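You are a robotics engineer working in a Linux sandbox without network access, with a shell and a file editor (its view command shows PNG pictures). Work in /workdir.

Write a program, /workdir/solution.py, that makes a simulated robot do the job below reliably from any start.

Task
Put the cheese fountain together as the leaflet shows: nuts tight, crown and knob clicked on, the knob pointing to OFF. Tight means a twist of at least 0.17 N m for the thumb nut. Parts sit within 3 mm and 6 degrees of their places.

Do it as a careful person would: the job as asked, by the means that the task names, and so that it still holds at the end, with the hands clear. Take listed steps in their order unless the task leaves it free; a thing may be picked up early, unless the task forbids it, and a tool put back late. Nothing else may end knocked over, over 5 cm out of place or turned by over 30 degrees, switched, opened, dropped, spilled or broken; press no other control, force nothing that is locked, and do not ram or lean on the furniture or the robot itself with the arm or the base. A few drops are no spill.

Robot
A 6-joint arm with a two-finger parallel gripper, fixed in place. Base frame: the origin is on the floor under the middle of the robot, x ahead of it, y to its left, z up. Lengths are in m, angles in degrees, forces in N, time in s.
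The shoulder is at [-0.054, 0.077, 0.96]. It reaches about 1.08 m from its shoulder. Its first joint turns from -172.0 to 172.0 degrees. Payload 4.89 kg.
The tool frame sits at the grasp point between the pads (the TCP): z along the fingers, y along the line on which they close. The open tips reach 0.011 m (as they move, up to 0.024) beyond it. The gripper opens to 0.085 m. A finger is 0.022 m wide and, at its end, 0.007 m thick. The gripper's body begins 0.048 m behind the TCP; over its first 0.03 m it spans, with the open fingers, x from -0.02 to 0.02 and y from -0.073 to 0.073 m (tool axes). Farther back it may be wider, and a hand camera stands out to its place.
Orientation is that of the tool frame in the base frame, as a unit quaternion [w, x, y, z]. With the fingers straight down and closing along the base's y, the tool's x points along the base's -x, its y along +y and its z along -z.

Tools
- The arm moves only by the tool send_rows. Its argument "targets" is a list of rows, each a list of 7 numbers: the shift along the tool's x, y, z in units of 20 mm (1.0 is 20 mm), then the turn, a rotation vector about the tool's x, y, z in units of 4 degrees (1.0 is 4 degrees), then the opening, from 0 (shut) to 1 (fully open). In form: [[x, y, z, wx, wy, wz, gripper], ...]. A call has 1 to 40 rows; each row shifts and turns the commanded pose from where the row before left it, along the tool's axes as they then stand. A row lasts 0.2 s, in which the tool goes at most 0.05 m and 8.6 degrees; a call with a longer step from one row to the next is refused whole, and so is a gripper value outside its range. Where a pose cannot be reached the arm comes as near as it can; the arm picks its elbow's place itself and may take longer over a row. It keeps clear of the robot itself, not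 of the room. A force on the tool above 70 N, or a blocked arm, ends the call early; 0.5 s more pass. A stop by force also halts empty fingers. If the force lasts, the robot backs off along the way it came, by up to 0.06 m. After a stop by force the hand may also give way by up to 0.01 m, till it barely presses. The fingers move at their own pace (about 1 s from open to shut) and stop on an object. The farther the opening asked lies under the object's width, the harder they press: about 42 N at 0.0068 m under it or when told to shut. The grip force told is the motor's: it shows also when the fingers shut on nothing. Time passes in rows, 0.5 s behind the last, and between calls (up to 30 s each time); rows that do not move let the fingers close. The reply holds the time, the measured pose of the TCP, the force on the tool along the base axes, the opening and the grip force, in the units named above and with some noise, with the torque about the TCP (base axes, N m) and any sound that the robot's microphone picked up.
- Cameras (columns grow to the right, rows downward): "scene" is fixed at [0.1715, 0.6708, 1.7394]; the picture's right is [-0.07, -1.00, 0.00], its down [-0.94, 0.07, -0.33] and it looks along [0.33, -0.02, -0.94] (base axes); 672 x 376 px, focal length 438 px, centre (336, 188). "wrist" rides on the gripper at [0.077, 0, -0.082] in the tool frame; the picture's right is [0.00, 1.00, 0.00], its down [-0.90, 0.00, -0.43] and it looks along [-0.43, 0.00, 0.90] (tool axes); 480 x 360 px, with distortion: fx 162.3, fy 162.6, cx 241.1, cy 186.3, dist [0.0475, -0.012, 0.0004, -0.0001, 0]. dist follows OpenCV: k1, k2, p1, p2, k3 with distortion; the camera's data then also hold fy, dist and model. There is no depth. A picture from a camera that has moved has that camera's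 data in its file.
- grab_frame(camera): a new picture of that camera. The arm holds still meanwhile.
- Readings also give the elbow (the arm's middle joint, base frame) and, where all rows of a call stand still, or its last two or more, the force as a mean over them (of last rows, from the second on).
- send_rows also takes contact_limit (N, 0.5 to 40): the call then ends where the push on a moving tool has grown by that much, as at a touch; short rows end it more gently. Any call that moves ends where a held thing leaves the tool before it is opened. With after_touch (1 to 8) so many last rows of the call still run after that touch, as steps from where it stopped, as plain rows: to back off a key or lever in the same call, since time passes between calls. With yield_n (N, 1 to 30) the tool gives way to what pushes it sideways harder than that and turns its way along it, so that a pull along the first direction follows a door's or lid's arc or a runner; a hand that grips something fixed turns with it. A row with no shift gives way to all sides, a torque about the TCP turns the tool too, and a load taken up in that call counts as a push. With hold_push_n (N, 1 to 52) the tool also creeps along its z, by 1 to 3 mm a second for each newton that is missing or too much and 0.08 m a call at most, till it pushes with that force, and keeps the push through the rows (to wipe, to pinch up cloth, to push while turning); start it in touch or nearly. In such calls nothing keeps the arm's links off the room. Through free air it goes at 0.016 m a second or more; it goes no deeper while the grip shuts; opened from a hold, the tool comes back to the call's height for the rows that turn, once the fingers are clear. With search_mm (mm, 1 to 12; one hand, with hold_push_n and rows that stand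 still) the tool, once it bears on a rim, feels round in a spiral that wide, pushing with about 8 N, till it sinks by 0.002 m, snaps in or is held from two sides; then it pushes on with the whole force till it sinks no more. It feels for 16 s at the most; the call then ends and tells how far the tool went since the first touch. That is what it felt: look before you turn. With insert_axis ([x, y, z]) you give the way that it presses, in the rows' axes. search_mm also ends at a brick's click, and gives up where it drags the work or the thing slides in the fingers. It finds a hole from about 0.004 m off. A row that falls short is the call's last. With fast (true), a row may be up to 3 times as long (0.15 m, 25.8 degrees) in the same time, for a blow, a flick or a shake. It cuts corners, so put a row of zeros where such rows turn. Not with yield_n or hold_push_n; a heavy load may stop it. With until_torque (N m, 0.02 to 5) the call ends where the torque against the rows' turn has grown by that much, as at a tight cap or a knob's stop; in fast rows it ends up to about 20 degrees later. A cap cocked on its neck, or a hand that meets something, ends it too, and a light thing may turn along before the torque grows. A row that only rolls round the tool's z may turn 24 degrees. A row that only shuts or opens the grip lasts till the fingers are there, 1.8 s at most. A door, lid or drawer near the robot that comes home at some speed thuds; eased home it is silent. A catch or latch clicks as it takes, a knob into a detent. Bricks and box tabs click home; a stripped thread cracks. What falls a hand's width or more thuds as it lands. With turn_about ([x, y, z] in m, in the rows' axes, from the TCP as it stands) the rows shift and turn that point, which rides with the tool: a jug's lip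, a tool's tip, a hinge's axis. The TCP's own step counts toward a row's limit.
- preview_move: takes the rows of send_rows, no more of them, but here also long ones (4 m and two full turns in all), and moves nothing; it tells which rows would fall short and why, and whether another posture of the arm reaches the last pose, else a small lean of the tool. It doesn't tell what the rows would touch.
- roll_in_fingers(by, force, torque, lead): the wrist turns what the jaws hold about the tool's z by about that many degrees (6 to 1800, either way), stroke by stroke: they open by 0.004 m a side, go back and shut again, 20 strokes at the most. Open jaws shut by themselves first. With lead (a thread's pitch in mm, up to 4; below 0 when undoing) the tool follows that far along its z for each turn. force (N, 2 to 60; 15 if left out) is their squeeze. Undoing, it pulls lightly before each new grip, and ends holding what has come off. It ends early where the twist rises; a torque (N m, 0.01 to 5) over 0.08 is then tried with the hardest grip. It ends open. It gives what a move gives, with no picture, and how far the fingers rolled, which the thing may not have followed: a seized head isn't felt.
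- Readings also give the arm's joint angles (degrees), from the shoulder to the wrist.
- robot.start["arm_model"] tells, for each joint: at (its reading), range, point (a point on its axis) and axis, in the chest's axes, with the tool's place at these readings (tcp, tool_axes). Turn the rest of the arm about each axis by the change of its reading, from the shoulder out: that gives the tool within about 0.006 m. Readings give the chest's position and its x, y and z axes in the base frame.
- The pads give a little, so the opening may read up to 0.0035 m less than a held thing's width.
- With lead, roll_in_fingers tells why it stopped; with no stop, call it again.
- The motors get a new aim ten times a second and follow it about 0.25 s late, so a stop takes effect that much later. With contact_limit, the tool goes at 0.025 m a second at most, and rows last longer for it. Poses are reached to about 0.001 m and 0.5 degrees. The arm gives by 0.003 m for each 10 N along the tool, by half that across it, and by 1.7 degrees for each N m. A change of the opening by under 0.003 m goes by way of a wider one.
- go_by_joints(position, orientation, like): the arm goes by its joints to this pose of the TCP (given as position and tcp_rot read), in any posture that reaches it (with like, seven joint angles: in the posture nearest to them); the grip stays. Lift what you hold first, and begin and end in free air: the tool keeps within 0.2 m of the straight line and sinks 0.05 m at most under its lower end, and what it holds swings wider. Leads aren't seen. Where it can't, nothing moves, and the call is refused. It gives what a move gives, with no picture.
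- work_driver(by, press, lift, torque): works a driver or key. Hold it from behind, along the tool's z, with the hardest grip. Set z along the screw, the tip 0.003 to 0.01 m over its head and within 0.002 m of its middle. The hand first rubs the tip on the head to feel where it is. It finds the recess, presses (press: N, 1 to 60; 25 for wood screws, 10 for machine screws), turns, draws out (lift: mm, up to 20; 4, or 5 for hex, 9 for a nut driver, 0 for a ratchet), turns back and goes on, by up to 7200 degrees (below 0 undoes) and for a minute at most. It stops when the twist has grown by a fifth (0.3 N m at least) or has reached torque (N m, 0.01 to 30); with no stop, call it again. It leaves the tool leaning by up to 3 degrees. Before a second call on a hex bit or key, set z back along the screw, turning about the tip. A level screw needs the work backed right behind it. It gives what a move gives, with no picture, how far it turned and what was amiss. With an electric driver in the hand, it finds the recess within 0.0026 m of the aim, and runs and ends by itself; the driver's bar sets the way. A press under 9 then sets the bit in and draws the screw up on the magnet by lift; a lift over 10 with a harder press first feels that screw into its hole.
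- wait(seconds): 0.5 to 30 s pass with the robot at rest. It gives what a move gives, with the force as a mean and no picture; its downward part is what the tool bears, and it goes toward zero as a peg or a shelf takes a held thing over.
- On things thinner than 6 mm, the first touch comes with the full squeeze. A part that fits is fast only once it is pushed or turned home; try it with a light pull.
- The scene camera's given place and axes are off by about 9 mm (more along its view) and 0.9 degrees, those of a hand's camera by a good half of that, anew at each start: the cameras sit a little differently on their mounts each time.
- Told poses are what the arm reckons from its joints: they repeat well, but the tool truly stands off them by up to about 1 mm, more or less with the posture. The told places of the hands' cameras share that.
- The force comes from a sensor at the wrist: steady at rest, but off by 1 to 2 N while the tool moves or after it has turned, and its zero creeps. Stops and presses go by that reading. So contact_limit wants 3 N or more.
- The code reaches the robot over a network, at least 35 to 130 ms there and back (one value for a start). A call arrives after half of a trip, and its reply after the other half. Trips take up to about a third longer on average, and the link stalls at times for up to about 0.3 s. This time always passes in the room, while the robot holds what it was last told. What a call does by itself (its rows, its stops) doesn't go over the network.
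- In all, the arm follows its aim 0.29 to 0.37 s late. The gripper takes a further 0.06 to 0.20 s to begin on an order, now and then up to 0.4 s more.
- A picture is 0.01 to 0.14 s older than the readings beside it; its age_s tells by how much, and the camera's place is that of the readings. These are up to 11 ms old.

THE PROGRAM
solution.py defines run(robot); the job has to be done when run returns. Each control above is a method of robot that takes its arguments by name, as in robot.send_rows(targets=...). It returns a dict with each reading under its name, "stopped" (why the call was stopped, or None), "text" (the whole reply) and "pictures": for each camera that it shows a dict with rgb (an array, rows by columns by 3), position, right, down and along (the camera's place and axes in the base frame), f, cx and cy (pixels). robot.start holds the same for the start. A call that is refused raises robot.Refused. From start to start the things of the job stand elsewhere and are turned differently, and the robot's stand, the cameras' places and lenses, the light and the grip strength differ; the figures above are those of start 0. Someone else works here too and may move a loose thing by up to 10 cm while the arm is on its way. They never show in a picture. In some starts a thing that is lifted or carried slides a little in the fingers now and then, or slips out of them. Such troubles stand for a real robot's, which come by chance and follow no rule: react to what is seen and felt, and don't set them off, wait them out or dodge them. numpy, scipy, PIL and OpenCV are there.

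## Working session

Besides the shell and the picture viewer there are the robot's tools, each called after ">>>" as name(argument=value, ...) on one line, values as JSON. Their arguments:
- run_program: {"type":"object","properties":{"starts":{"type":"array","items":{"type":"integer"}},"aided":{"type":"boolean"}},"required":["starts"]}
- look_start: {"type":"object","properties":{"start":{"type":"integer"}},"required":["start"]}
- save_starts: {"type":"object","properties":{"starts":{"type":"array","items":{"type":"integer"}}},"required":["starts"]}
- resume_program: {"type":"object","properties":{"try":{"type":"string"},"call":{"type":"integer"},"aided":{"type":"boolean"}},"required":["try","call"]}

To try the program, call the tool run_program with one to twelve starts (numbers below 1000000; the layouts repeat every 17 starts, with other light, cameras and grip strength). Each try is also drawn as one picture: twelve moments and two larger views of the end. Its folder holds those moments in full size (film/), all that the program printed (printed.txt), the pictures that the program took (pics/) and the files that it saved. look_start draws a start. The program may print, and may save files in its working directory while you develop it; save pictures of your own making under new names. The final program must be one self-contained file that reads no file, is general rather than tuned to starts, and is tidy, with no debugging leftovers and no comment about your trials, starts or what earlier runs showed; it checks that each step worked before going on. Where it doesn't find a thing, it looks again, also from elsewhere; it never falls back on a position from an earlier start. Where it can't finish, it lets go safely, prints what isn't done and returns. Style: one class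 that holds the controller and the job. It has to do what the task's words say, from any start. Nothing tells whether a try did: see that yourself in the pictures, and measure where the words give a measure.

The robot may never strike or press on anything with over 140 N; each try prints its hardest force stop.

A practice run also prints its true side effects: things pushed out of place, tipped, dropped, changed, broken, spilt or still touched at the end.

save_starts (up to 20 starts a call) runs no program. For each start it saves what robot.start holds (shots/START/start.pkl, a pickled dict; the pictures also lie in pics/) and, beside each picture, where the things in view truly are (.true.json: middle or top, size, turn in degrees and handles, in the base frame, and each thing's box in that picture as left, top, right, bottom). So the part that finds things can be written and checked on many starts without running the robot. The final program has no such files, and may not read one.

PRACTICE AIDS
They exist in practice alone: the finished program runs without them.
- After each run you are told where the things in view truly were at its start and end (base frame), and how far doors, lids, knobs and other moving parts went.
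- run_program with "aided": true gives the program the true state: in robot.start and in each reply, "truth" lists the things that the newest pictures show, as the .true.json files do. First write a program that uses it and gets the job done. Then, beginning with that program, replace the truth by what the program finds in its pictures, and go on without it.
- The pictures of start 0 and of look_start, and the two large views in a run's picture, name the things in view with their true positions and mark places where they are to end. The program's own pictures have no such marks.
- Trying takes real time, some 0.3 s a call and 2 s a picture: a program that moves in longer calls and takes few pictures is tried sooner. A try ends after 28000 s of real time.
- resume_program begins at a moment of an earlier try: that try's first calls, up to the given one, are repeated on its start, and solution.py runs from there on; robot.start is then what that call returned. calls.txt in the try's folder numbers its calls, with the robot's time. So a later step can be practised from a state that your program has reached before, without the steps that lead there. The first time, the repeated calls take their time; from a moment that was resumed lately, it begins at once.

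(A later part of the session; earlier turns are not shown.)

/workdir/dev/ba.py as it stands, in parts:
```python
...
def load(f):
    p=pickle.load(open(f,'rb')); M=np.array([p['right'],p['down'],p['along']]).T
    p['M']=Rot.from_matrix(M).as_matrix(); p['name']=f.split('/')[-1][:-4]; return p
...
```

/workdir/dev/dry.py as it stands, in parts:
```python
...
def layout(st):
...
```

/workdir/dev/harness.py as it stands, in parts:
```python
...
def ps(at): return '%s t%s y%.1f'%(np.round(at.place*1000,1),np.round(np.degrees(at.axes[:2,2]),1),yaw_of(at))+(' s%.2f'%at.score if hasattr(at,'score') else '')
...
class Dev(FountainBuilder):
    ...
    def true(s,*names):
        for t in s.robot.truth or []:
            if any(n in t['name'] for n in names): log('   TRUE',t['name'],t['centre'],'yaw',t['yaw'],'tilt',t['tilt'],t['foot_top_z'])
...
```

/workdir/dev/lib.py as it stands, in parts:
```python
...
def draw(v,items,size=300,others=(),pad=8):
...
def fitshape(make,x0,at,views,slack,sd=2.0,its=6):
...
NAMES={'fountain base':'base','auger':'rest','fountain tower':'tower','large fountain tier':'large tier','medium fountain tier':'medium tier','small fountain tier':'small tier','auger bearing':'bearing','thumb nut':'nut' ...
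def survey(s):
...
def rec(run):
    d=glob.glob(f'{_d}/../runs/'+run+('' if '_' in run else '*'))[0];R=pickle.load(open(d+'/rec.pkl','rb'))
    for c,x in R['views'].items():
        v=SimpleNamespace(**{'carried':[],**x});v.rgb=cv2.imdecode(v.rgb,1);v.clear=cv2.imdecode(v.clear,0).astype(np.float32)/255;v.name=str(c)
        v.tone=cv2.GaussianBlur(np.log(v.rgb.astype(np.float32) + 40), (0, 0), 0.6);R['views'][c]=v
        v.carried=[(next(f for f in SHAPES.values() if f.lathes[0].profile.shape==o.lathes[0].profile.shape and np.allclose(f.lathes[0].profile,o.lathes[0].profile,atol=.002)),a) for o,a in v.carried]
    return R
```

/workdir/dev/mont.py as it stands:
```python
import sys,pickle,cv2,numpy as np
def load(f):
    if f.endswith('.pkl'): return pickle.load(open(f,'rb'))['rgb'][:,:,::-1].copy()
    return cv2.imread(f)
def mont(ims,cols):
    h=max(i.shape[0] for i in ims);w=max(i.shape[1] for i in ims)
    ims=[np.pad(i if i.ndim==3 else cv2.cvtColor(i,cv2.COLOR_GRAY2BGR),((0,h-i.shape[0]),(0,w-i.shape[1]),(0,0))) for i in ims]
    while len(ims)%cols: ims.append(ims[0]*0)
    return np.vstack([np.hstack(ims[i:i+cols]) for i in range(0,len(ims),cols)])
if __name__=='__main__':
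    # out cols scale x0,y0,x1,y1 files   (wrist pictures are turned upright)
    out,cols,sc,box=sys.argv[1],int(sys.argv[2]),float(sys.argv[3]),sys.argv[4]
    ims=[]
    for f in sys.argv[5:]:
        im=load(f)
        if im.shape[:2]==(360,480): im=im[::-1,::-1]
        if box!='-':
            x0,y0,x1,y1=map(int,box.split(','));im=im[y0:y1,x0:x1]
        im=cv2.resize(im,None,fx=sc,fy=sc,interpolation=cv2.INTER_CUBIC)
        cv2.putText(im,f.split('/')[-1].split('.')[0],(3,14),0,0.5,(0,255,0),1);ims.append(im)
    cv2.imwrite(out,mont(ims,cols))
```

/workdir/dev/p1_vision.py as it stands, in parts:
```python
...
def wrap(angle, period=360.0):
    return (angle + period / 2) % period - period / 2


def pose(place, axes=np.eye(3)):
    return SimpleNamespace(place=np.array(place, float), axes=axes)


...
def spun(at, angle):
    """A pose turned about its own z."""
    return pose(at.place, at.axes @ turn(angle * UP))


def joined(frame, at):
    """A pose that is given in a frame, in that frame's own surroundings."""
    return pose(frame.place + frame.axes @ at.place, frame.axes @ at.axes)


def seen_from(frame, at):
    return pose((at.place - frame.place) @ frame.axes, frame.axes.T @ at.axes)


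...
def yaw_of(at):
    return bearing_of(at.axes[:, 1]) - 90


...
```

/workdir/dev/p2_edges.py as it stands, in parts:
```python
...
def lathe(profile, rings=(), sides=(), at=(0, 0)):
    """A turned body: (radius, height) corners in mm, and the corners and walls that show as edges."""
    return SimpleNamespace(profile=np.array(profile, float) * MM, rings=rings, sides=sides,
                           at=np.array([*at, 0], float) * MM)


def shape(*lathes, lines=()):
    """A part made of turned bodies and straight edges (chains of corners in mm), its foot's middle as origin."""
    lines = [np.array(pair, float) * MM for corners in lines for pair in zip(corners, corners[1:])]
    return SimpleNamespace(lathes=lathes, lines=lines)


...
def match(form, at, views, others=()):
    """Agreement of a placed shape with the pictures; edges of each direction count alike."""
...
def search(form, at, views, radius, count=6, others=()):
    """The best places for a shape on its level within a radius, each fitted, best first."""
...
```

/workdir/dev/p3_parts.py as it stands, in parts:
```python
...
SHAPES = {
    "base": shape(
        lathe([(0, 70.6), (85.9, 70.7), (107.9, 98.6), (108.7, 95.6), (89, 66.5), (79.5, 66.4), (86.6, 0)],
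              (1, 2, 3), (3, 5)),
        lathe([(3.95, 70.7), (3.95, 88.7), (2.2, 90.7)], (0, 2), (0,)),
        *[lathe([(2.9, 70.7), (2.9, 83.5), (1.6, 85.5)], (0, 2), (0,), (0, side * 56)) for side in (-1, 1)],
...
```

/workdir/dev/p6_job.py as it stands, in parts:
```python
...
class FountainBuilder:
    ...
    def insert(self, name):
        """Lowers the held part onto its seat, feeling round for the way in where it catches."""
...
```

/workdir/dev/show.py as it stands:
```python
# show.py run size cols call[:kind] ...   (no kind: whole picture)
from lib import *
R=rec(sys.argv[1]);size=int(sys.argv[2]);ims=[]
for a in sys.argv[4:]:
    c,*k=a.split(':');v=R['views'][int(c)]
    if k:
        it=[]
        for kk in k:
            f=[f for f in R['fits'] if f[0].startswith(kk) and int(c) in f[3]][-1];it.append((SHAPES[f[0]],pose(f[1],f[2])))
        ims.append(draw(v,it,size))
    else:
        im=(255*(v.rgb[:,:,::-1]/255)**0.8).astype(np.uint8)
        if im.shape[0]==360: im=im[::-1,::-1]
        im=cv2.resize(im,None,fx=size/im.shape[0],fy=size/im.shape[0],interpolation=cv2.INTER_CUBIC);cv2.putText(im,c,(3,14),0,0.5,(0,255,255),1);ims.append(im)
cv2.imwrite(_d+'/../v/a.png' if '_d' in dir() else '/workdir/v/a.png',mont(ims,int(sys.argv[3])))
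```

```bash
cd /workdir/dev; ls ../runs | grep 018; ls ../runs/018_start2; cat ../runs/018_start2/printed.txt; tail -3 ../runs/018_start2/calls.txt | cut -c1-200; W=100 ./S 018 "ERROR|SLID|TWIST" 2>&1; free -g; nproc
```

```text
018_start11
018_start12
018_start13
018_start17
018_start18
018_start2
018_start20
018_start25
018_start32
018_start6
018_start7
018_start9
calls.txt
film
film.png
pics
printed.txt
solution.py
tower it slipped out of the fingers
tower it slipped out of the fingers
180 486.3 s send_rows
181 488.5 s send_rows
182 488.6 s grab_frame
-- 018_start11
sed: can't read /workdir/runs/018_start11/log.txt: No such file or directory
-- 018_start12
TWIST 0.3 firm turned 32 STOP g45 Tz -0.23 [-105.0]
TWIST 0.3 firm turned 4 STOP g45 Tz -0.14 [-110.0]
TWIST 0.3 firm turned 53 free g45 Tz 0.11 [-48.0]
TWIST 0.3 firm turned 5 STOP g45 Tz -0.51 [-49.0]
TWIST 0.3 firm turned 7 STOP g45 Tz -0.59 [-50.0]
SLID medium tier 273 [2.4 0.3 -0.1] [-0. 2.3 0.]
ERROR medium tier it slipped out of the fingers
SLID knob 388 [0.3 0. -4.7] [0. -2.4 -0.]
-- 018_start13
SLID tower 48 [2.7 -0. 1.7] [-2.3 -0.2 -2.3]
TWIST 0.3 firm turned 36 STOP g30 Tz -0.05 [139.0]
TWIST 0.3 firm turned 25 STOP g30 Tz 0.0 [132.0]
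TWIST 0.3 firm turned 47 STOP g30 Tz -0.56 [139.0]
TWIST 0.3 firm turned 2 STOP g30 Tz -0.3 [138.0]
-- 018_start17
sed: can't read /workdir/runs/018_start17/log.txt: No such file or directory
-- 018_start18
sed: can't read /workdir/runs/018_start18/log.txt: No such file or directory
-- 018_start2
sed: can't read /workdir/runs/018_start2/log.txt: No such file or directory
-- 018_start20
SLID tower 62 [-33.8 -1.8 26.7] [-1. -17.2 -2.2]
SLID tower 65 [-1.5 -0.3 0.7] [-0.2 -0.8 -0.4]
TWIST 0.3 firm turned 54 free g37 Tz 0.06 [37.0]
TWIST 0.3 firm turned 54 free g37 Tz 0.05 [-16.0]
ERROR nut 1 it is not seen on its stud
TWIST 0.3 firm turned 25 STOP g37 Tz -0.22 [-111.0]
ERROR nut 1 it is not seen on its stud
TWIST 0.3 firm turned 27 STOP g36 Tz -0.25 [-113.0]
ERROR nut 1 it is not seen on its stud
TWIST 0.3 firm turned 30 STOP g37 Tz -0.28 [-115.0]
ERROR nut 1 it is not seen on its stud
TWIST 0.3 firm turned 1 STOP g37 Tz -0.2 [-116.0]
ERROR nut 1 it is not seen on its stud
-- 018_start25
SLID auger 29 [-14. -0.1 8.2] [-0. -7. -0.]
ERROR auger the auger is not seen on its seat
ERROR auger the auger is nowhere to be seen
-- 018_start32
TWIST 0.3 firm turned 54 free g24 Tz 0.17 [-76.0]
TWIST 0.3 firm turned 18 STOP g25 Tz -0.19 [-85.0]
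TWIST 0.3 firm turned 23 STOP g24 Tz -0.31 [-90.0]
TWIST 0.3 firm turned 53 free g25 Tz 0.19 [-53.0]
TWIST 0.3 firm turned 53 free g25 Tz 0.15 [-98.0]
TWIST 0.3 firm turned 53 free g25 Tz 0.16 [-149.0]
TWIST 0.3 firm turned 53 free g25 Tz 0.29 [172.0]
TWIST 0.3 firm turned 19 STOP g24 Tz -0.06 [162.0]
TWIST 0.3 firm turned 33 STOP g25 Tz -0.25 [149.0]
ERROR small tier it slipped out of the fingers
-- 018_start6
TWIST 0.3 firm turned 23 STOP g43 Tz -0.09 [154.0]
TWIST 0.3 firm turned 6 STOP g43 Tz -0.24 [148.0]
TWIST 0.3 firm turned 53 free g43 Tz 0.1 [132.0]
TWIST 0.3 firm turned 6 STOP g43 Tz -0.23 [132.0]
TWIST 0.3 firm turned 7 STOP g43 Tz -0.16 [131.0]
SLID medium tier 335 [2.4 -0.3 2.7] [0.1 -0.9 -0.1]
-- 018_start7
SLID tower 48 [-7.4 -1.5 6.8] [1.8 -4. 1.1]
ERROR tower the tower does not go onto its seat
TWIST 0.3 firm turned 54 free g42 Tz 0.19 [-10.0]
TWIST 0.3 firm turned 54 STOP g42 Tz -0.05 [-54.0]
TWIST 0.3 firm turned 22 STOP g43 Tz -0.2 [-67.0]
ERROR nut 2 the nut 2 is not where it was
ERROR nut 2 the nut 2 is not where it was
ERROR nut 2 the nut 2 is not where it was
ERROR nut 2 the nut 2 is not where it was
ERROR nut 2 the nut 2 is not where it was
-- 018_start9
sed: can't read /workdir/runs/018_start9/log.txt: No such file or directory
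               total        used        free      shared  buff/cache   available
Mem:               3           0           3           0           0           3
Swap:              0           0           0
2
```

```bash
cd /workdir/dev; W=150 ./L 018_start25 "MARK before auger" "MARK error" | sed -e 's/<mount//g; s/<pick<fetch//' | cut -c1-130; echo; W=150 ./L 018_start7 | grep -A3 -B3 "SLID tower"| cut -c1-130;  W=150 ./L 018_start20 | grep -A2 -B3 "SLID tower"| cut -c1-130; W=150 ./L 018_start13 | grep -A2 -B2 "SLID tower"| cut -c1-130; ./L 018_start7 | grep -E "^nut"
```

```text
== MARK before auger 20
#21 68s travel<pick 28 [721.6 516.8 971.8] F [-1.5,0.0,0.4] T [0.0,-0.11,0.1] w50.4 g0 
 fit confirm auger on its rest [22] [726.1 520. 750.8] t[-0. -0.] y0.0 s0.60 d [0. -0.3 0.]
 fit confirm auger on its rest [22] [726.1 520. 750.8] t[-0. -0.] y0.0 s0.60 d [-0. -0. 0.]
#23 72s slide<pick 10 {'cl': 4} [721.8 517.1 903.9] F [0.2,-0.4,-0.3] T [0.08,0.01,0.03] w50.4 g0 
 fit confirm auger on its rest [24] [726.5 520.3 750.8] t[-0. -0.] y0.0 s0.64 d [0.4 0.3 0.]
 fit confirm auger on its rest [22,24] [726.4 520.2 750.9] t[-0. -0.] y0.0 s0.66 d [-0.1 -0.1 0.1]
#25 74s set_opening<pick 2 [721.7 517.1 904.1] F [0.23,-0.46,-0.24] T [0.09,0.01,0.02] w26.0 g42 
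#26 76s slide<pick 7 [721.4 516.9 933.9] F [0.3,-0.2,-1.0] T [0.05,-0.02,0.0] w26.0 g42 
 fit see_held auger [27] [726.1 520.2 780.1] t[-0.1 -0.] y0.0 s0.48 d [0.2 0. -0.6]
#28 82s travel<carry 18 [584.9 718.1 1001.1] F [0.3,-1.1,-0.2] T [0.12,0.06,0.13] w26.0 g42 
 fit see_held auger [29] [588.3 723.4 847.1] t[-0. -0.4] y15.0 s0.33 d [0.1 0.5 -0.2]
SLID auger 29 [-14. -0.1 8.2] [-0. -7. -0.]
 TRUE fountain base [0.571,0.705,0.789] yaw -45.0 tilt 0 [0.74,0.838]
 TRUE auger [0.588,0.723,0.936] yaw -30.0 tilt 0 [0.846,1.027]
 TRUE auger bearing [0.541,0.48,0.757] yaw 173.0 tilt 0 [0.74,0.774]
 TRUE auger rest [0.726,0.521,0.754] yaw -45.0 tilt 0 [0.74,0.769]
 fit see_fountain base [29] [588.6 722.5 741.8] t[0. -0.] y45.2 s0.47 d [-0.2 0.3 0.]
#30 84s slide<bring 5 {'cl': 5} [585.8 720.2 991.] F [0.4,0.3,-0.6] T [-0.02,0.05,0.0] w26.0 g41 
 fit see_held auger [31] [587.5 722.3 836.9] t[0.1 0.] y15.2 s0.36 d [0.3 -0.1 -0.]
 fit see_fountain base [29,31] [588.8 722.8 741.8] t[0. -0.] y45.3 s0.46 d [0.2 0.3 0.]
#32 85s slide<bring 2 {'cl': 5} [585.9 720.1 990.] F [0.0,-0.1,0.2] T [-0.02,0.02,0.01] w26.0 g42 
#33 86s centre_on<insert 1 [587. 720.4 990.1] F [-0.3,0.0,0.2] T [-0.04,-0.01,-0.01] w26.0 g42 
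#34 90s sink<insert 16 {'cl': 6} [586.7 720.4 966.4] F [-0.2,0.3,-0.2] T [0.02,0.11,0.01] w26.0 g42 row 16: CONTACT 
LETGO auger [-0.7 0.4 0.7]
#35 91s set_opening<let_go 1 [586.7 720.4 966.4] F [-0.02,0.21,-0.68] T [0.04,-0.03,-0.01] w49.7 g0 
#36 94s slide<let_go 10 [586.9 720.1 1033.9] F [-0.2,-0.2,-1.1] T [0.08,-0.06,-0.01] w49.7 g0 
 fit see_seated auger [37] [587.4 722.6 812.6] t[1.4 0.3] y15.1 s0.09 d [-0.7 0.2 0.3]
ERROR auger the auger is not seen on its seat
 TRUE fountain base [0.571,0.705,0.789] yaw -45.0 tilt 0 [0.74,0.838]
 TRUE auger [0.576,0.708,0.9] yaw -29.0 tilt 0 [0.81,0.991]
 TRUE auger rest [0.726,0.521,0.754] yaw -45.0 tilt 0 [0.74,0.769]
== MARK error39 39

#46 115s travel<carry 7 [649.3 713.8 932.2] F [0.4,0.3,-0.6] T [-0.19,0.01,-0.04] w35.9 g42 
#47 120s travel<carry 18 [481.7 750.4 1164.4] F [-0.6,0.3,1.9] T [-0.48,-0.14,-0.06] w35.9 g43 
 fit see_held tower [48] [484.4 769.2 1003.1] t[-0.7 -4.] y-136.7 s0.58 d [2. 10. 0.4]
SLID tower 48 [-7.4 -1.5 6.8] [1.8 -4. 1.1]
 TRUE fountain base [0.465,0.741,0.789] yaw -45.0 tilt 0 [0.74,0.838]
 TRUE fountain tower [0.483,0.764,1.086] yaw 133.0 tilt 4 [0.998,1.175]
 fit see_fountain base [48] [483.1 758.8 740.8] t[-0. 0.] y45.5 s0.21 d [0.5 0.5 0.]
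#60 135s travel<carry 6 [678.9 748. 933.3] F [0.2,1.0,-3.1] T [0.0,-0.14,-0.08] w36.7 g36 
#61 141s travel<carry 17 [476.5 751.4 1164.2] F [-0.2,1.2,-2.4] T [-0.15,-0.03,-0.15] w36.5 g36 
 fit see_held tower [62] [484.6 758.5 1002.5] t[-0.5 -0.6] y44.9 s0.04 d [1.2 1.4 -0.4]
SLID tower 62 [-33.8 -1.8 26.7] [-1. -17.2 -2.2]
 TRUE fountain base [0.465,0.741,0.789] yaw -45.0 tilt 0 [0.74,0.838]
 TRUE fountain tower [0.497,0.768,1.088] yaw 137.0 tilt 17 [0.996,1.18]
--
#63 143s slide<bring 6 {'cl': 5} [480.5 755.2 1157.6] F [-1.0,-0.9,-2.0] T [0.13,-0.14,0.0] w36.5 g37 
#64 149s slide<bring 20 {'cl': 5} [480.4 756. 1033.4] F [0.1,0.0,-1.9] T [0.03,0.04,0.01] w36.5 g37 row 16: CONTACT 
 fit see_held tower [65] [484.5 758.5 869.] t[-0.7 -0.5] y45.6 s0.57 d [1.5 0.8 0.1]
SLID tower 65 [-1.5 -0.3 0.7] [-0.2 -0.8 -0.4]
 TRUE fountain base [0.465,0.741,0.789] yaw -45.0 tilt 0 [0.74,0.838]
 TRUE fountain tower [0.483,0.759,0.953] yaw 135.0 tilt 1 [0.868,1.037]
#47 113s travel<carry 17 [475.7 681.8 1166.7] F [-0.2,1.3,-2.1] T [-0.14,-0.09,-0.18] w35.6 g30 
 fit see_held tower [48] [482.6 686.9 1001.5] t[-0.2 -0.3] y48.6 s0.53 d [-0.5 -0.4 -3.1]
SLID tower 48 [2.7 -0. 1.7] [-2.3 -0.2 -2.3]
 TRUE fountain base [0.465,0.67,0.789] yaw -45.0 tilt 0 [0.74,0.838]
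 TRUE fountain tower [0.483,0.688,1.083] yaw -41.0 tilt 0 [0.999,1.168]
nut 1 [603.5 655. 740.8] t[-0. -0.] y-0.0 s0.53
nut 2 [599.9 539.2 740.8] t[-0. -0.] y0.0 s0.51
```

```bash
cd /workdir/dev; cat > /tmp/t.py <<'E'
import sys;sys.path.insert(0,'/workdir/dev')
from lib import *
R=rec('018_start25');ims=[]
for c in (27,29,31):
    f=[f for f in R['fits'] if f[0]=='auger' and c in f[3]][-1];ims.append(draw(R['views'][c],[(SHAPES['auger'],pose(f[1],f[2]))],450))
R=rec('018_start20')
F=[f for f in R['fits'] if f[0]=='nut' and f[5]=='see_nut']
print([(f[3],round(f[4],2)) for f in F])
for f in (F[0],F[5],[f for f in F if f[4]<.2][0]): ims.append(draw(R['views'][f[3][0]],[(SHAPES['nut'],pose(f[1],f[2]))],450,pad=30))
R=rec('018_start7')
F=[f for f in R['fits'] if f[0]=='nut' and f[5]=='confirm']
print([(f[3],round(f[4],2)) for f in F])
for f in (F[0],F[4],F[6]): ims.append(draw(R['views'][f[3][0]],[(SHAPES['nut'],pose(f[1],f[2]))],450,pad=30))
cv2.imwrite('/workdir/v/a.png',mont(ims,3))
E
python3 /tmp/t.py
```

```text
[([108], np.float64(0.52)), ([117], np.float64(0.4)), ([125], np.float64(0.41)), ([133], np.float64(0.43)), ([141], np.float64(0.42)), ([149], np.float64(0.44)), ([157], np.float64(0.45)), ([165], np.float64(0.45)), ([169], np.float64(0.44)), ([173], np.float64(0.22)), ([177], np.float64(0.17)), ([198], np.float64(0.54)), ([205], np.float64(0.46)), ([209], np.float64(0.18)), ([230], np.float64(0.53)), ([235], np.float64(0.47)), ([239], np.float64(0.2)), ([260], np.float64(0.53)), ([267], np.float64(0.47)), ([271], np.float64(0.19)), ([292], np.float64(0.53)), ([297], np.float64(0.46)), ([301], np.float64(0.16))]
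[([130, 132, 134, 136, 138, 140, 142], np.float64(0.55)), ([130, 132, 134, 136, 138, 140, 142], np.float64(0.52)), ([163], np.float64(0.55)), ([163], np.float64(0.55)), ([165], np.float64(0.5)), ([163, 165], np.float64(0.56)), ([268], np.float64(0.52)), ([268], np.float64(0.52)), ([270], np.float64(0.23)), ([276, 278, 280, 282, 284, 286, 288], np.float64(0.5)), ([290], np.float64(0.53)), ([290], np.float64(0.53)), ([292], np.float64(0.24)), ([298, 300, 302, 304, 306, 308, 310], np.float64(0.52)), ([312], np.float64(0.54)), ([312], np.float64(0.54)), ([314], np.float64(0.25)), ([320, 322, 324, 326, 328, 330, 332], np.float64(0.52)), ([334], np.float64(0.52)), ([334], np.float64(0.52)), ([336], np.float64(0.26)), ([342, 344, 346, 348, 350, 352, 354], np.float64(0.52)), ([356], np.float64(0.53)), ([356], np.float64(0.53)), ([358], np.float64(0.25))]
```

View /workdir/v/a.png

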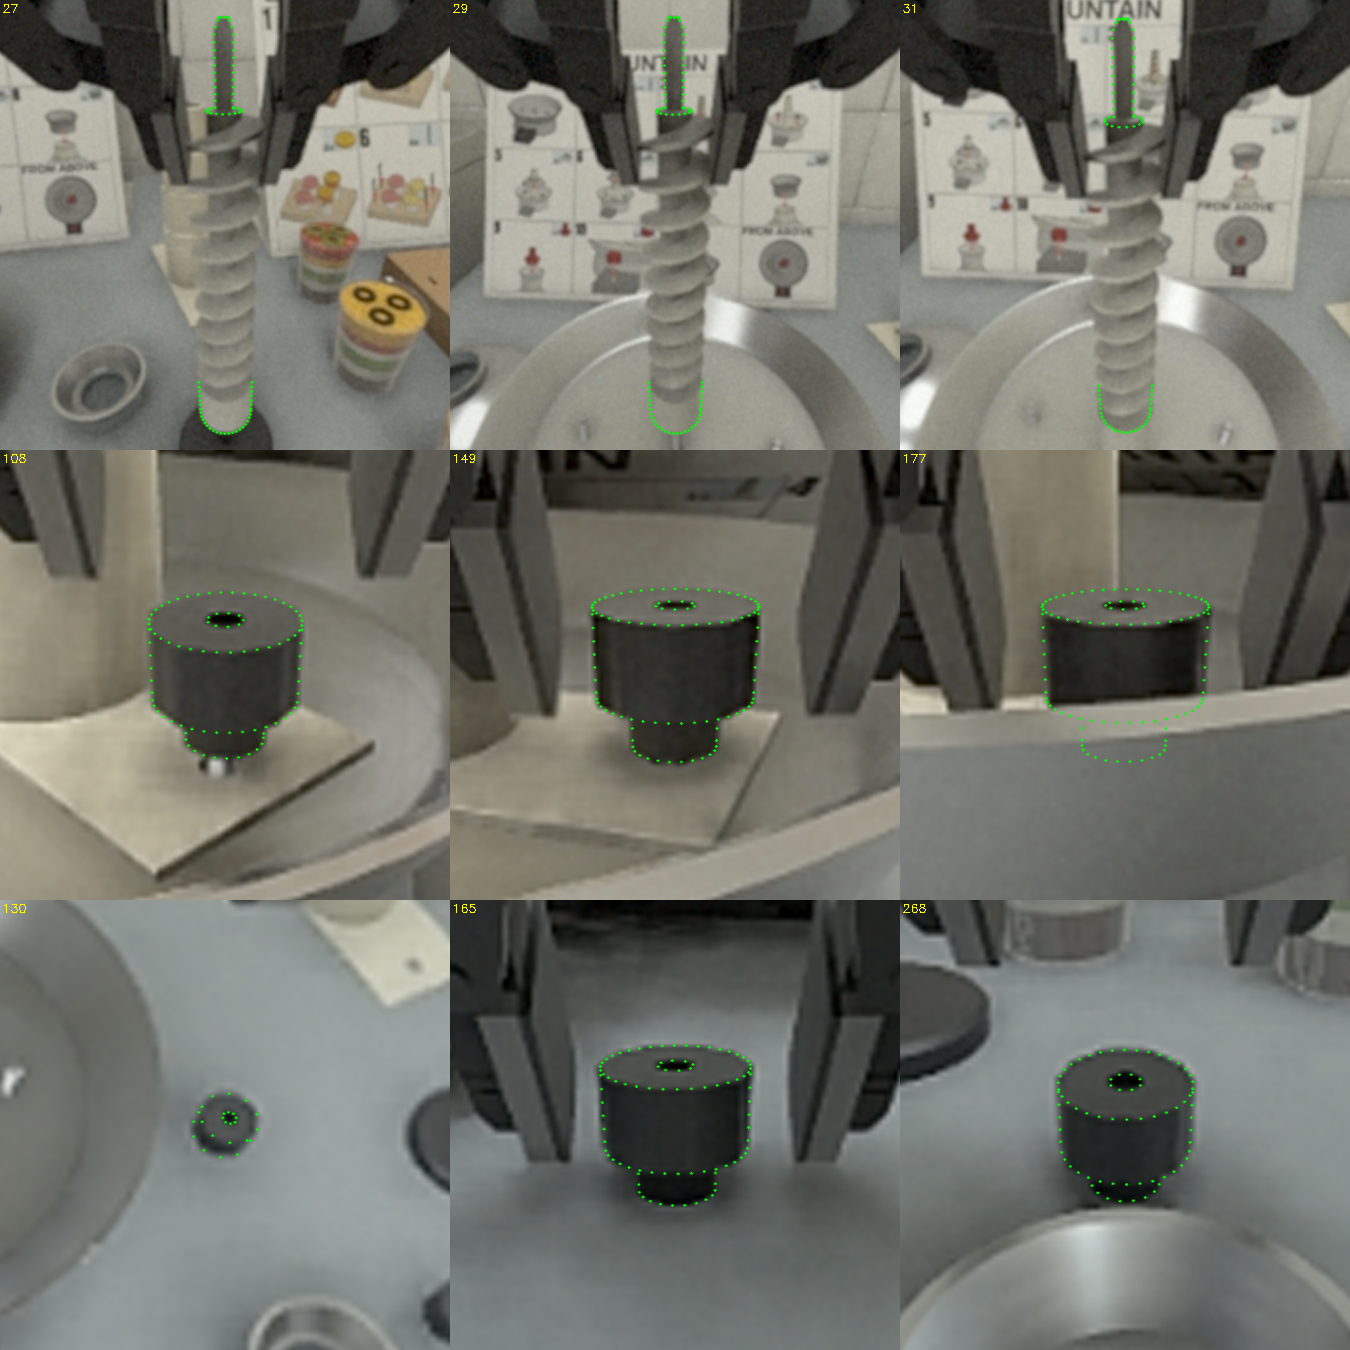

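View /workdir/runs/018_start7/film.png

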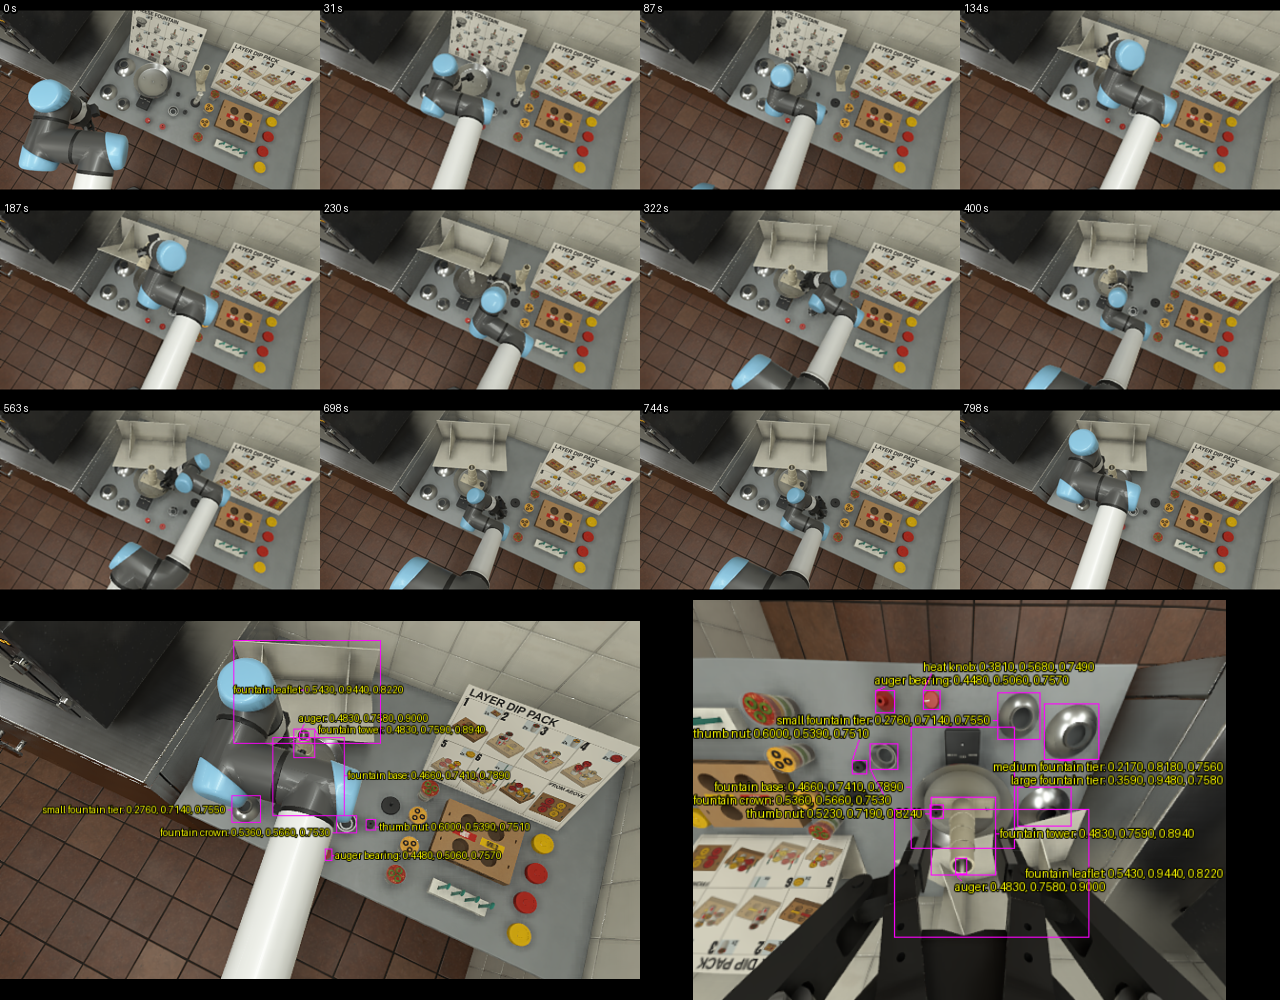

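```bash
cd /workdir/dev; cat > /tmp/t.py <<'E'
import sys;sys.path.insert(0,'/workdir/dev')
from lib import *
from dry import layout
import collections
seen=collections.defaultdict(dict)
def add(st,T):
    s=layout(st%17)
    for t in T:
        if t['name'] not in NAMES and t['name']!='auger rest':
            key=t['name']
            if st%17 not in seen[key]: seen[key][st%17]=(np.round(seen_from(s.room,pose(t['centre'])).place*1000),t['size'],round(wrap(t['yaw']+90-yaw_of(s.room))),t['tilt'],t['foot_top_z'])
for st in range(17):
    for f in glob.glob(f'../shots/{st}/pics/*.true.json'): add(st,json.load(open(f))['things'])
for d in sorted(glob.glob('../runs/01[578]*/rec.pkl')):
    st=int(d.split('start')[1].split('/')[0]);R=pickle.load(open(d,'rb'))
    for c,T in sorted(R.get('truth',{}).items()):
        if c<30 and T: add(st,T)
for s in (1,3,5,8,10,14,15,16):
    for p,pl,ax,tr in pickle.load(open(f'../runs/005_start{s}/survey.pkl','rb')): add(s,tr)
print({k:len(v) for k,v in seen.items()})
for k in seen:
    if 'leaflet' in k or 'card' in k or 'sheet' in k:
        for st,x in sorted(seen[k].items()): print(k,st,*x)
E
python3 /tmp/t.py
```

```text
Traceback (most recent call last):
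  File "/tmp/t.py", line 13, in <module>
    for f in glob.glob(f'../shots/{st}/pics/*.true.json'): add(st,json.load(open(f))['things'])
                                                           ~~~^^^^^^^^^^^^^^^^^^^^^^^^^^^^^^^^^
  File "/tmp/t.py", line 11, in add
    if st%17 not in seen[key]: seen[key][st%17]=(np.round(seen_from(s.room,pose(t['centre'])).place*1000),t['size'],round(wrap(t['yaw']+90-yaw_of(s.room))),t['tilt'],t['foot_top_z'])
                                                                                                          ~^^^^^^^^
KeyError: 'size'
```

```bash
cd /workdir/dev; sed -i "s/if t\['name'\] not in NAMES and/if 'size' in t and t['name'] not in NAMES and/" /tmp/t.py; python3 /tmp/t.py; python3 show.py 018_start7 360 3 8 12 14 16 41 45
```

```text
{'tasting spoon': 9, 'fountain leaflet': 14}
fountain leaflet 1 [275.  86. 133.] [0.42, 0.193, 0.265] -1 0 [0.74, 1.005]
fountain leaflet 2 [253.  53. 133.] [0.42, 0.193, 0.265] -1 0 [0.74, 1.005]
fountain leaflet 3 [231.  53. 133.] [0.42, 0.193, 0.265] -1 0 [0.74, 1.005]
fountain leaflet 4 [282.  77. 133.] [0.42, 0.193, 0.265] 3 0 [0.74, 1.005]
fountain leaflet 5 [232.  71. 133.] [0.42, 0.193, 0.265] -1 0 [0.74, 1.005]
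fountain leaflet 6 [289.  80. 133.] [0.42, 0.193, 0.265] -2 0 [0.74, 1.005]
fountain leaflet 7 [246.  38. 133.] [0.42, 0.193, 0.265] 1 0 [0.74, 1.005]
fountain leaflet 8 [293.  54. 133.] [0.42, 0.193, 0.265] 3 0 [0.74, 1.005]
fountain leaflet 10 [240. 107. 133.] [0.42, 0.193, 0.265] 6 0 [0.74, 1.005]
fountain leaflet 12 [258.  70. 133.] [0.42, 0.193, 0.265] 1 0 [0.74, 1.005]
fountain leaflet 13 [294.  83. 133.] [0.42, 0.193, 0.265] -4 0 [0.74, 1.005]
fountain leaflet 14 [268. -16. 133.] [0.42, 0.193, 0.265] -8 0 [0.74, 1.005]
fountain leaflet 15 [297.  75. 133.] [0.42, 0.193, 0.265] -1 0 [0.74, 1.005]
fountain leaflet 16 [258.  76. 133.] [0.42, 0.193, 0.265] -3 0 [0.74, 1.005]
```

View /workdir/v/a.png

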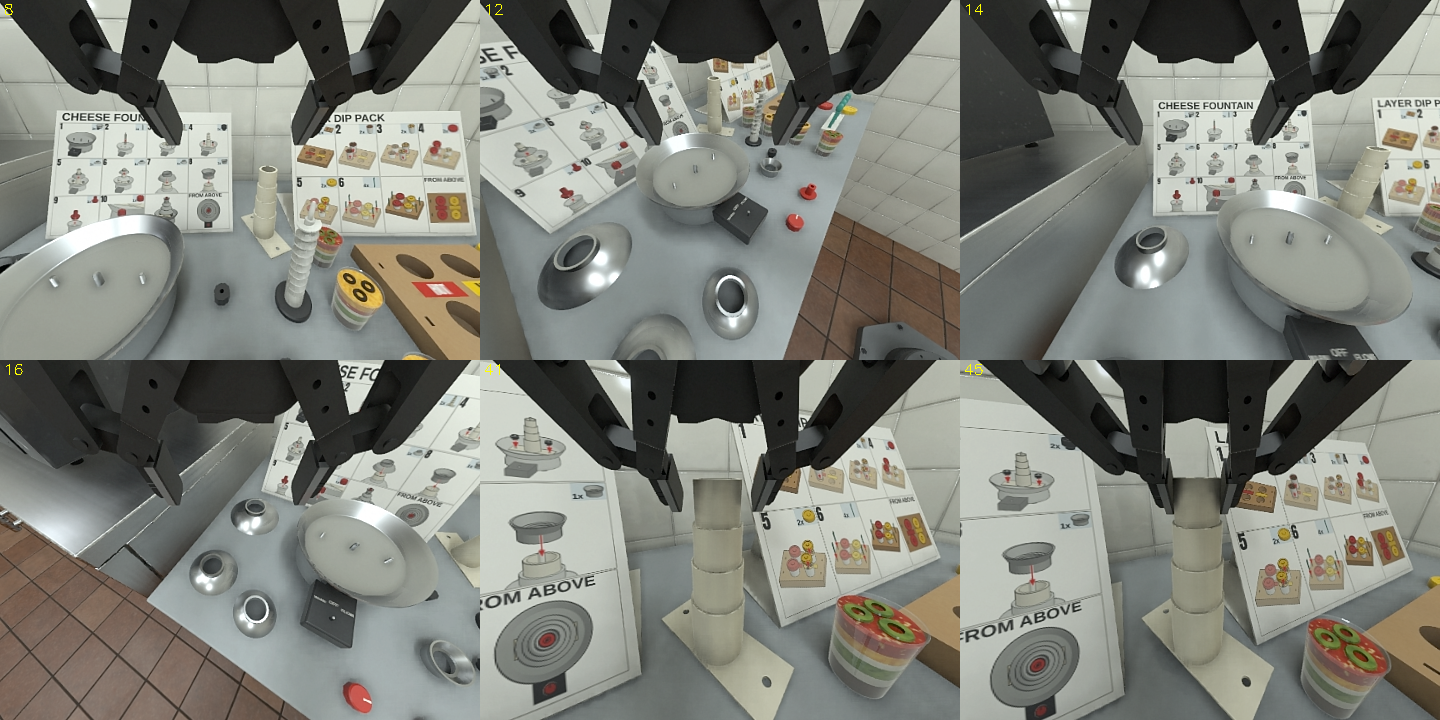

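```bash
cd /workdir/dev; cat > /tmp/t.py <<'E'
import sys;sys.path.insert(0,'/workdir/dev')
from lib import *
from dry import layout
R=rec('018_start7');vs=[R['views'][c] for c in range(4,17,2)];room=layout(7).room;room.place[2]=.7408
def board(x):
    w,run,h,z0=x
    return shape(lines=[[(0,w,z0),(run,w,h),(run,-w,h),(0,-w,z0),(0,w,z0)]])
ims=[]
for p,x0 in (((.150,.038,0),(210,150,263,2)),((.2,-.53,0),(210,120,210,2))):
    best=None
    for w,h in [(w,h) for w in (x0[0],) for h in ((263,) if p[1]>0 else (190,205,220,235,250,263))]:
        x=(w,h*.57,h,2)
        for yaw in (-3,0,3):
            a=search(board(x),spun(joined(room,pose(p)),yaw),vs,0.06,2)[0]
            if best is None or a.score>best[0].score: best=a,x
    x,a=fitshape(board,best[1],best[0],vs,(5,5,0,0,0,2),sd=10);print(x,seen_from(room,a).place*1000,yaw_of(seen_from(room,a)),a.score)
    ims+=[draw(vs[k],[(board(x),a)],450) for k in (0,2,5)]
cv2.imwrite('/workdir/v/a.png',mont(ims,3))
E
time python3 /tmp/t.py
```

```text
[210.18 147.87 259.52   5.13] [149.48  36.22   0.  ] 1.408841684767026 0.5602550371260284
[210.27 150.62 264.53   3.81] [ 140.91 -530.42    0.  ] 0.019920590620657208 0.6661816425877323
real	0m12.887s
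user	0m11.132s
sys	0m0.307s
```

View /workdir/v/a.png

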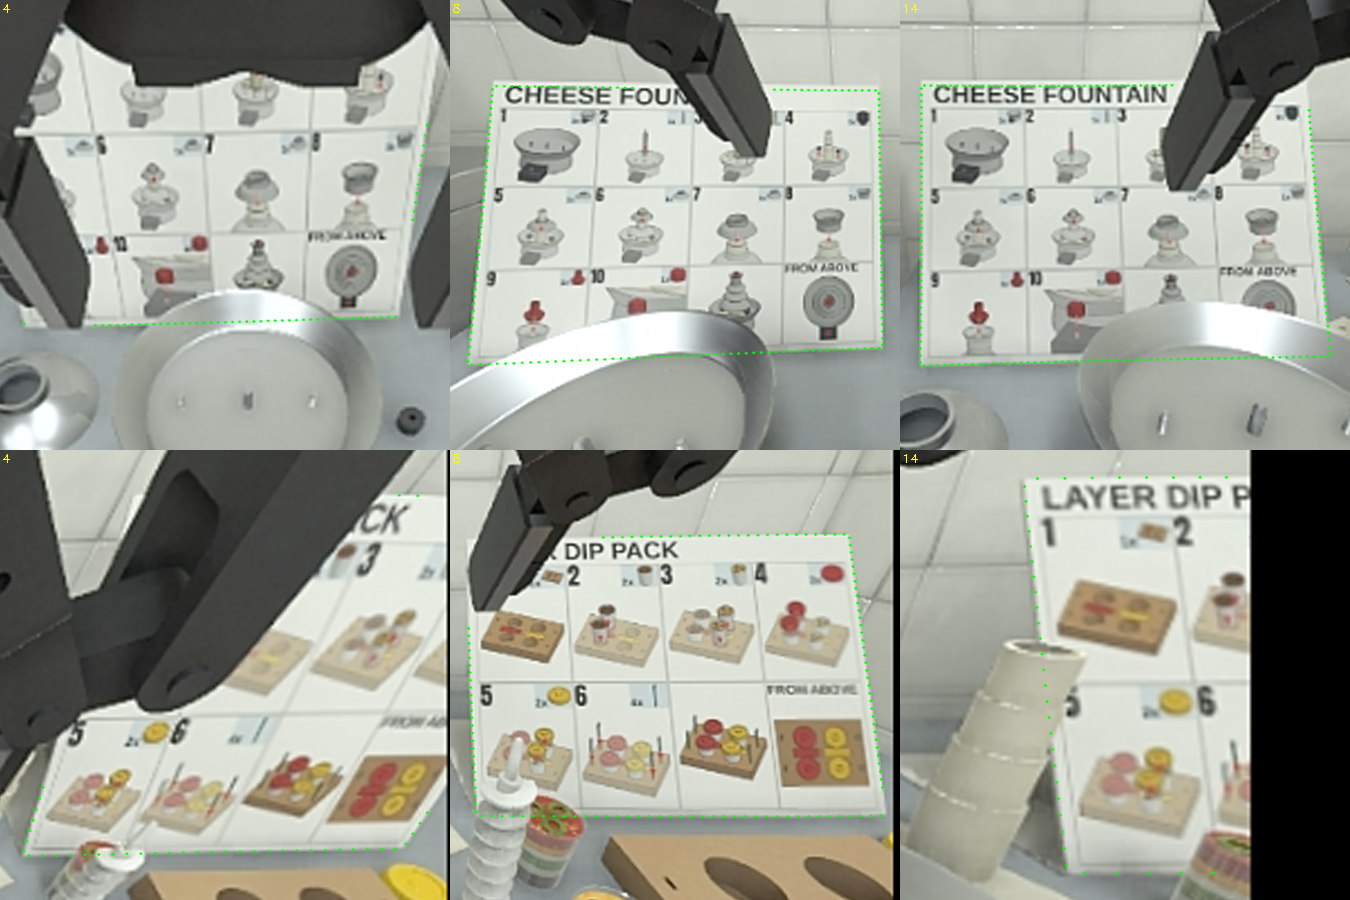

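```bash
cd /workdir/dev; cat > /tmp/t.py <<'E'
import sys;sys.path.insert(0,'/workdir/dev')
from lib import *
R=rec('018_start25');vs=[R['views'][c] for c in (6,8,10,22,24)]
f=[f for f in R['fits'] if f[0].startswith('auger') and f[3]==[22,24]][0];at=pose(f[1],f[2])
def aug(x,hand=1,z0=30,z1=146):
    r,p,zz=x
    z=np.arange(z0,z1,1.0);a=hand*(z-100)/15*2*np.pi
    return shape(lathe([(13.7, 0), (13.7, 25.5), (12, 26),(12, 142), (5.6, 150), (5.6, 156.2), (2.85, 156.2), (2.85, 178),(1.4, 181), (0, 181)], (0, 5, 8), (0, 6, 7)),lines=[list(zip(r*np.cos(a),r*np.sin(a),100+zz+(z-100)*p/15))])
res=[]
for hand in (1,-1):
  for p in np.arange(12,22.1,.5):
    F=aug((13,p,0),hand);res.append(max((match(F,spun(at,y),vs[3:]),hand,p,y) for y in range(0,360,20)))
print(sorted(res)[-6:])
_,hand,p,y=max(res)
x,a=fitshape(lambda x:aug(x,hand),(13,p,0),spun(at,y),vs,(.1,.1,.1,0,0,.1));print(x,ps(a) if 'ps' in dir() else a.score,y)
print([t['yaw'] for t in R['truth'][22] if t['name']=='auger'])
cv2.imwrite('/workdir/v/a.png',mont([draw(v,[(aug(x,hand),a)],800)[:,230:570] for v in vs[1:]],4))
E
time python3 /tmp/t.py
```

```text
[(np.float64(0.38843973646022206), 1, np.float64(13.5), 100), (np.float64(0.392625213430823), 1, np.float64(15.5), 20), (np.float64(0.3930145331700979), 1, np.float64(18.5), 40), (np.float64(0.40919631852874355), 1, np.float64(15.0), 100), (np.float64(0.45369106750695687), 1, np.float64(14.0), 100), (np.float64(0.4547837861420632), 1, np.float64(14.5), 100)]
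[13.94 14.01  0.89] 0.38259653736552185 100
[-45.0]
real	0m20.078s
user	0m18.047s
sys	0m0.152s
```

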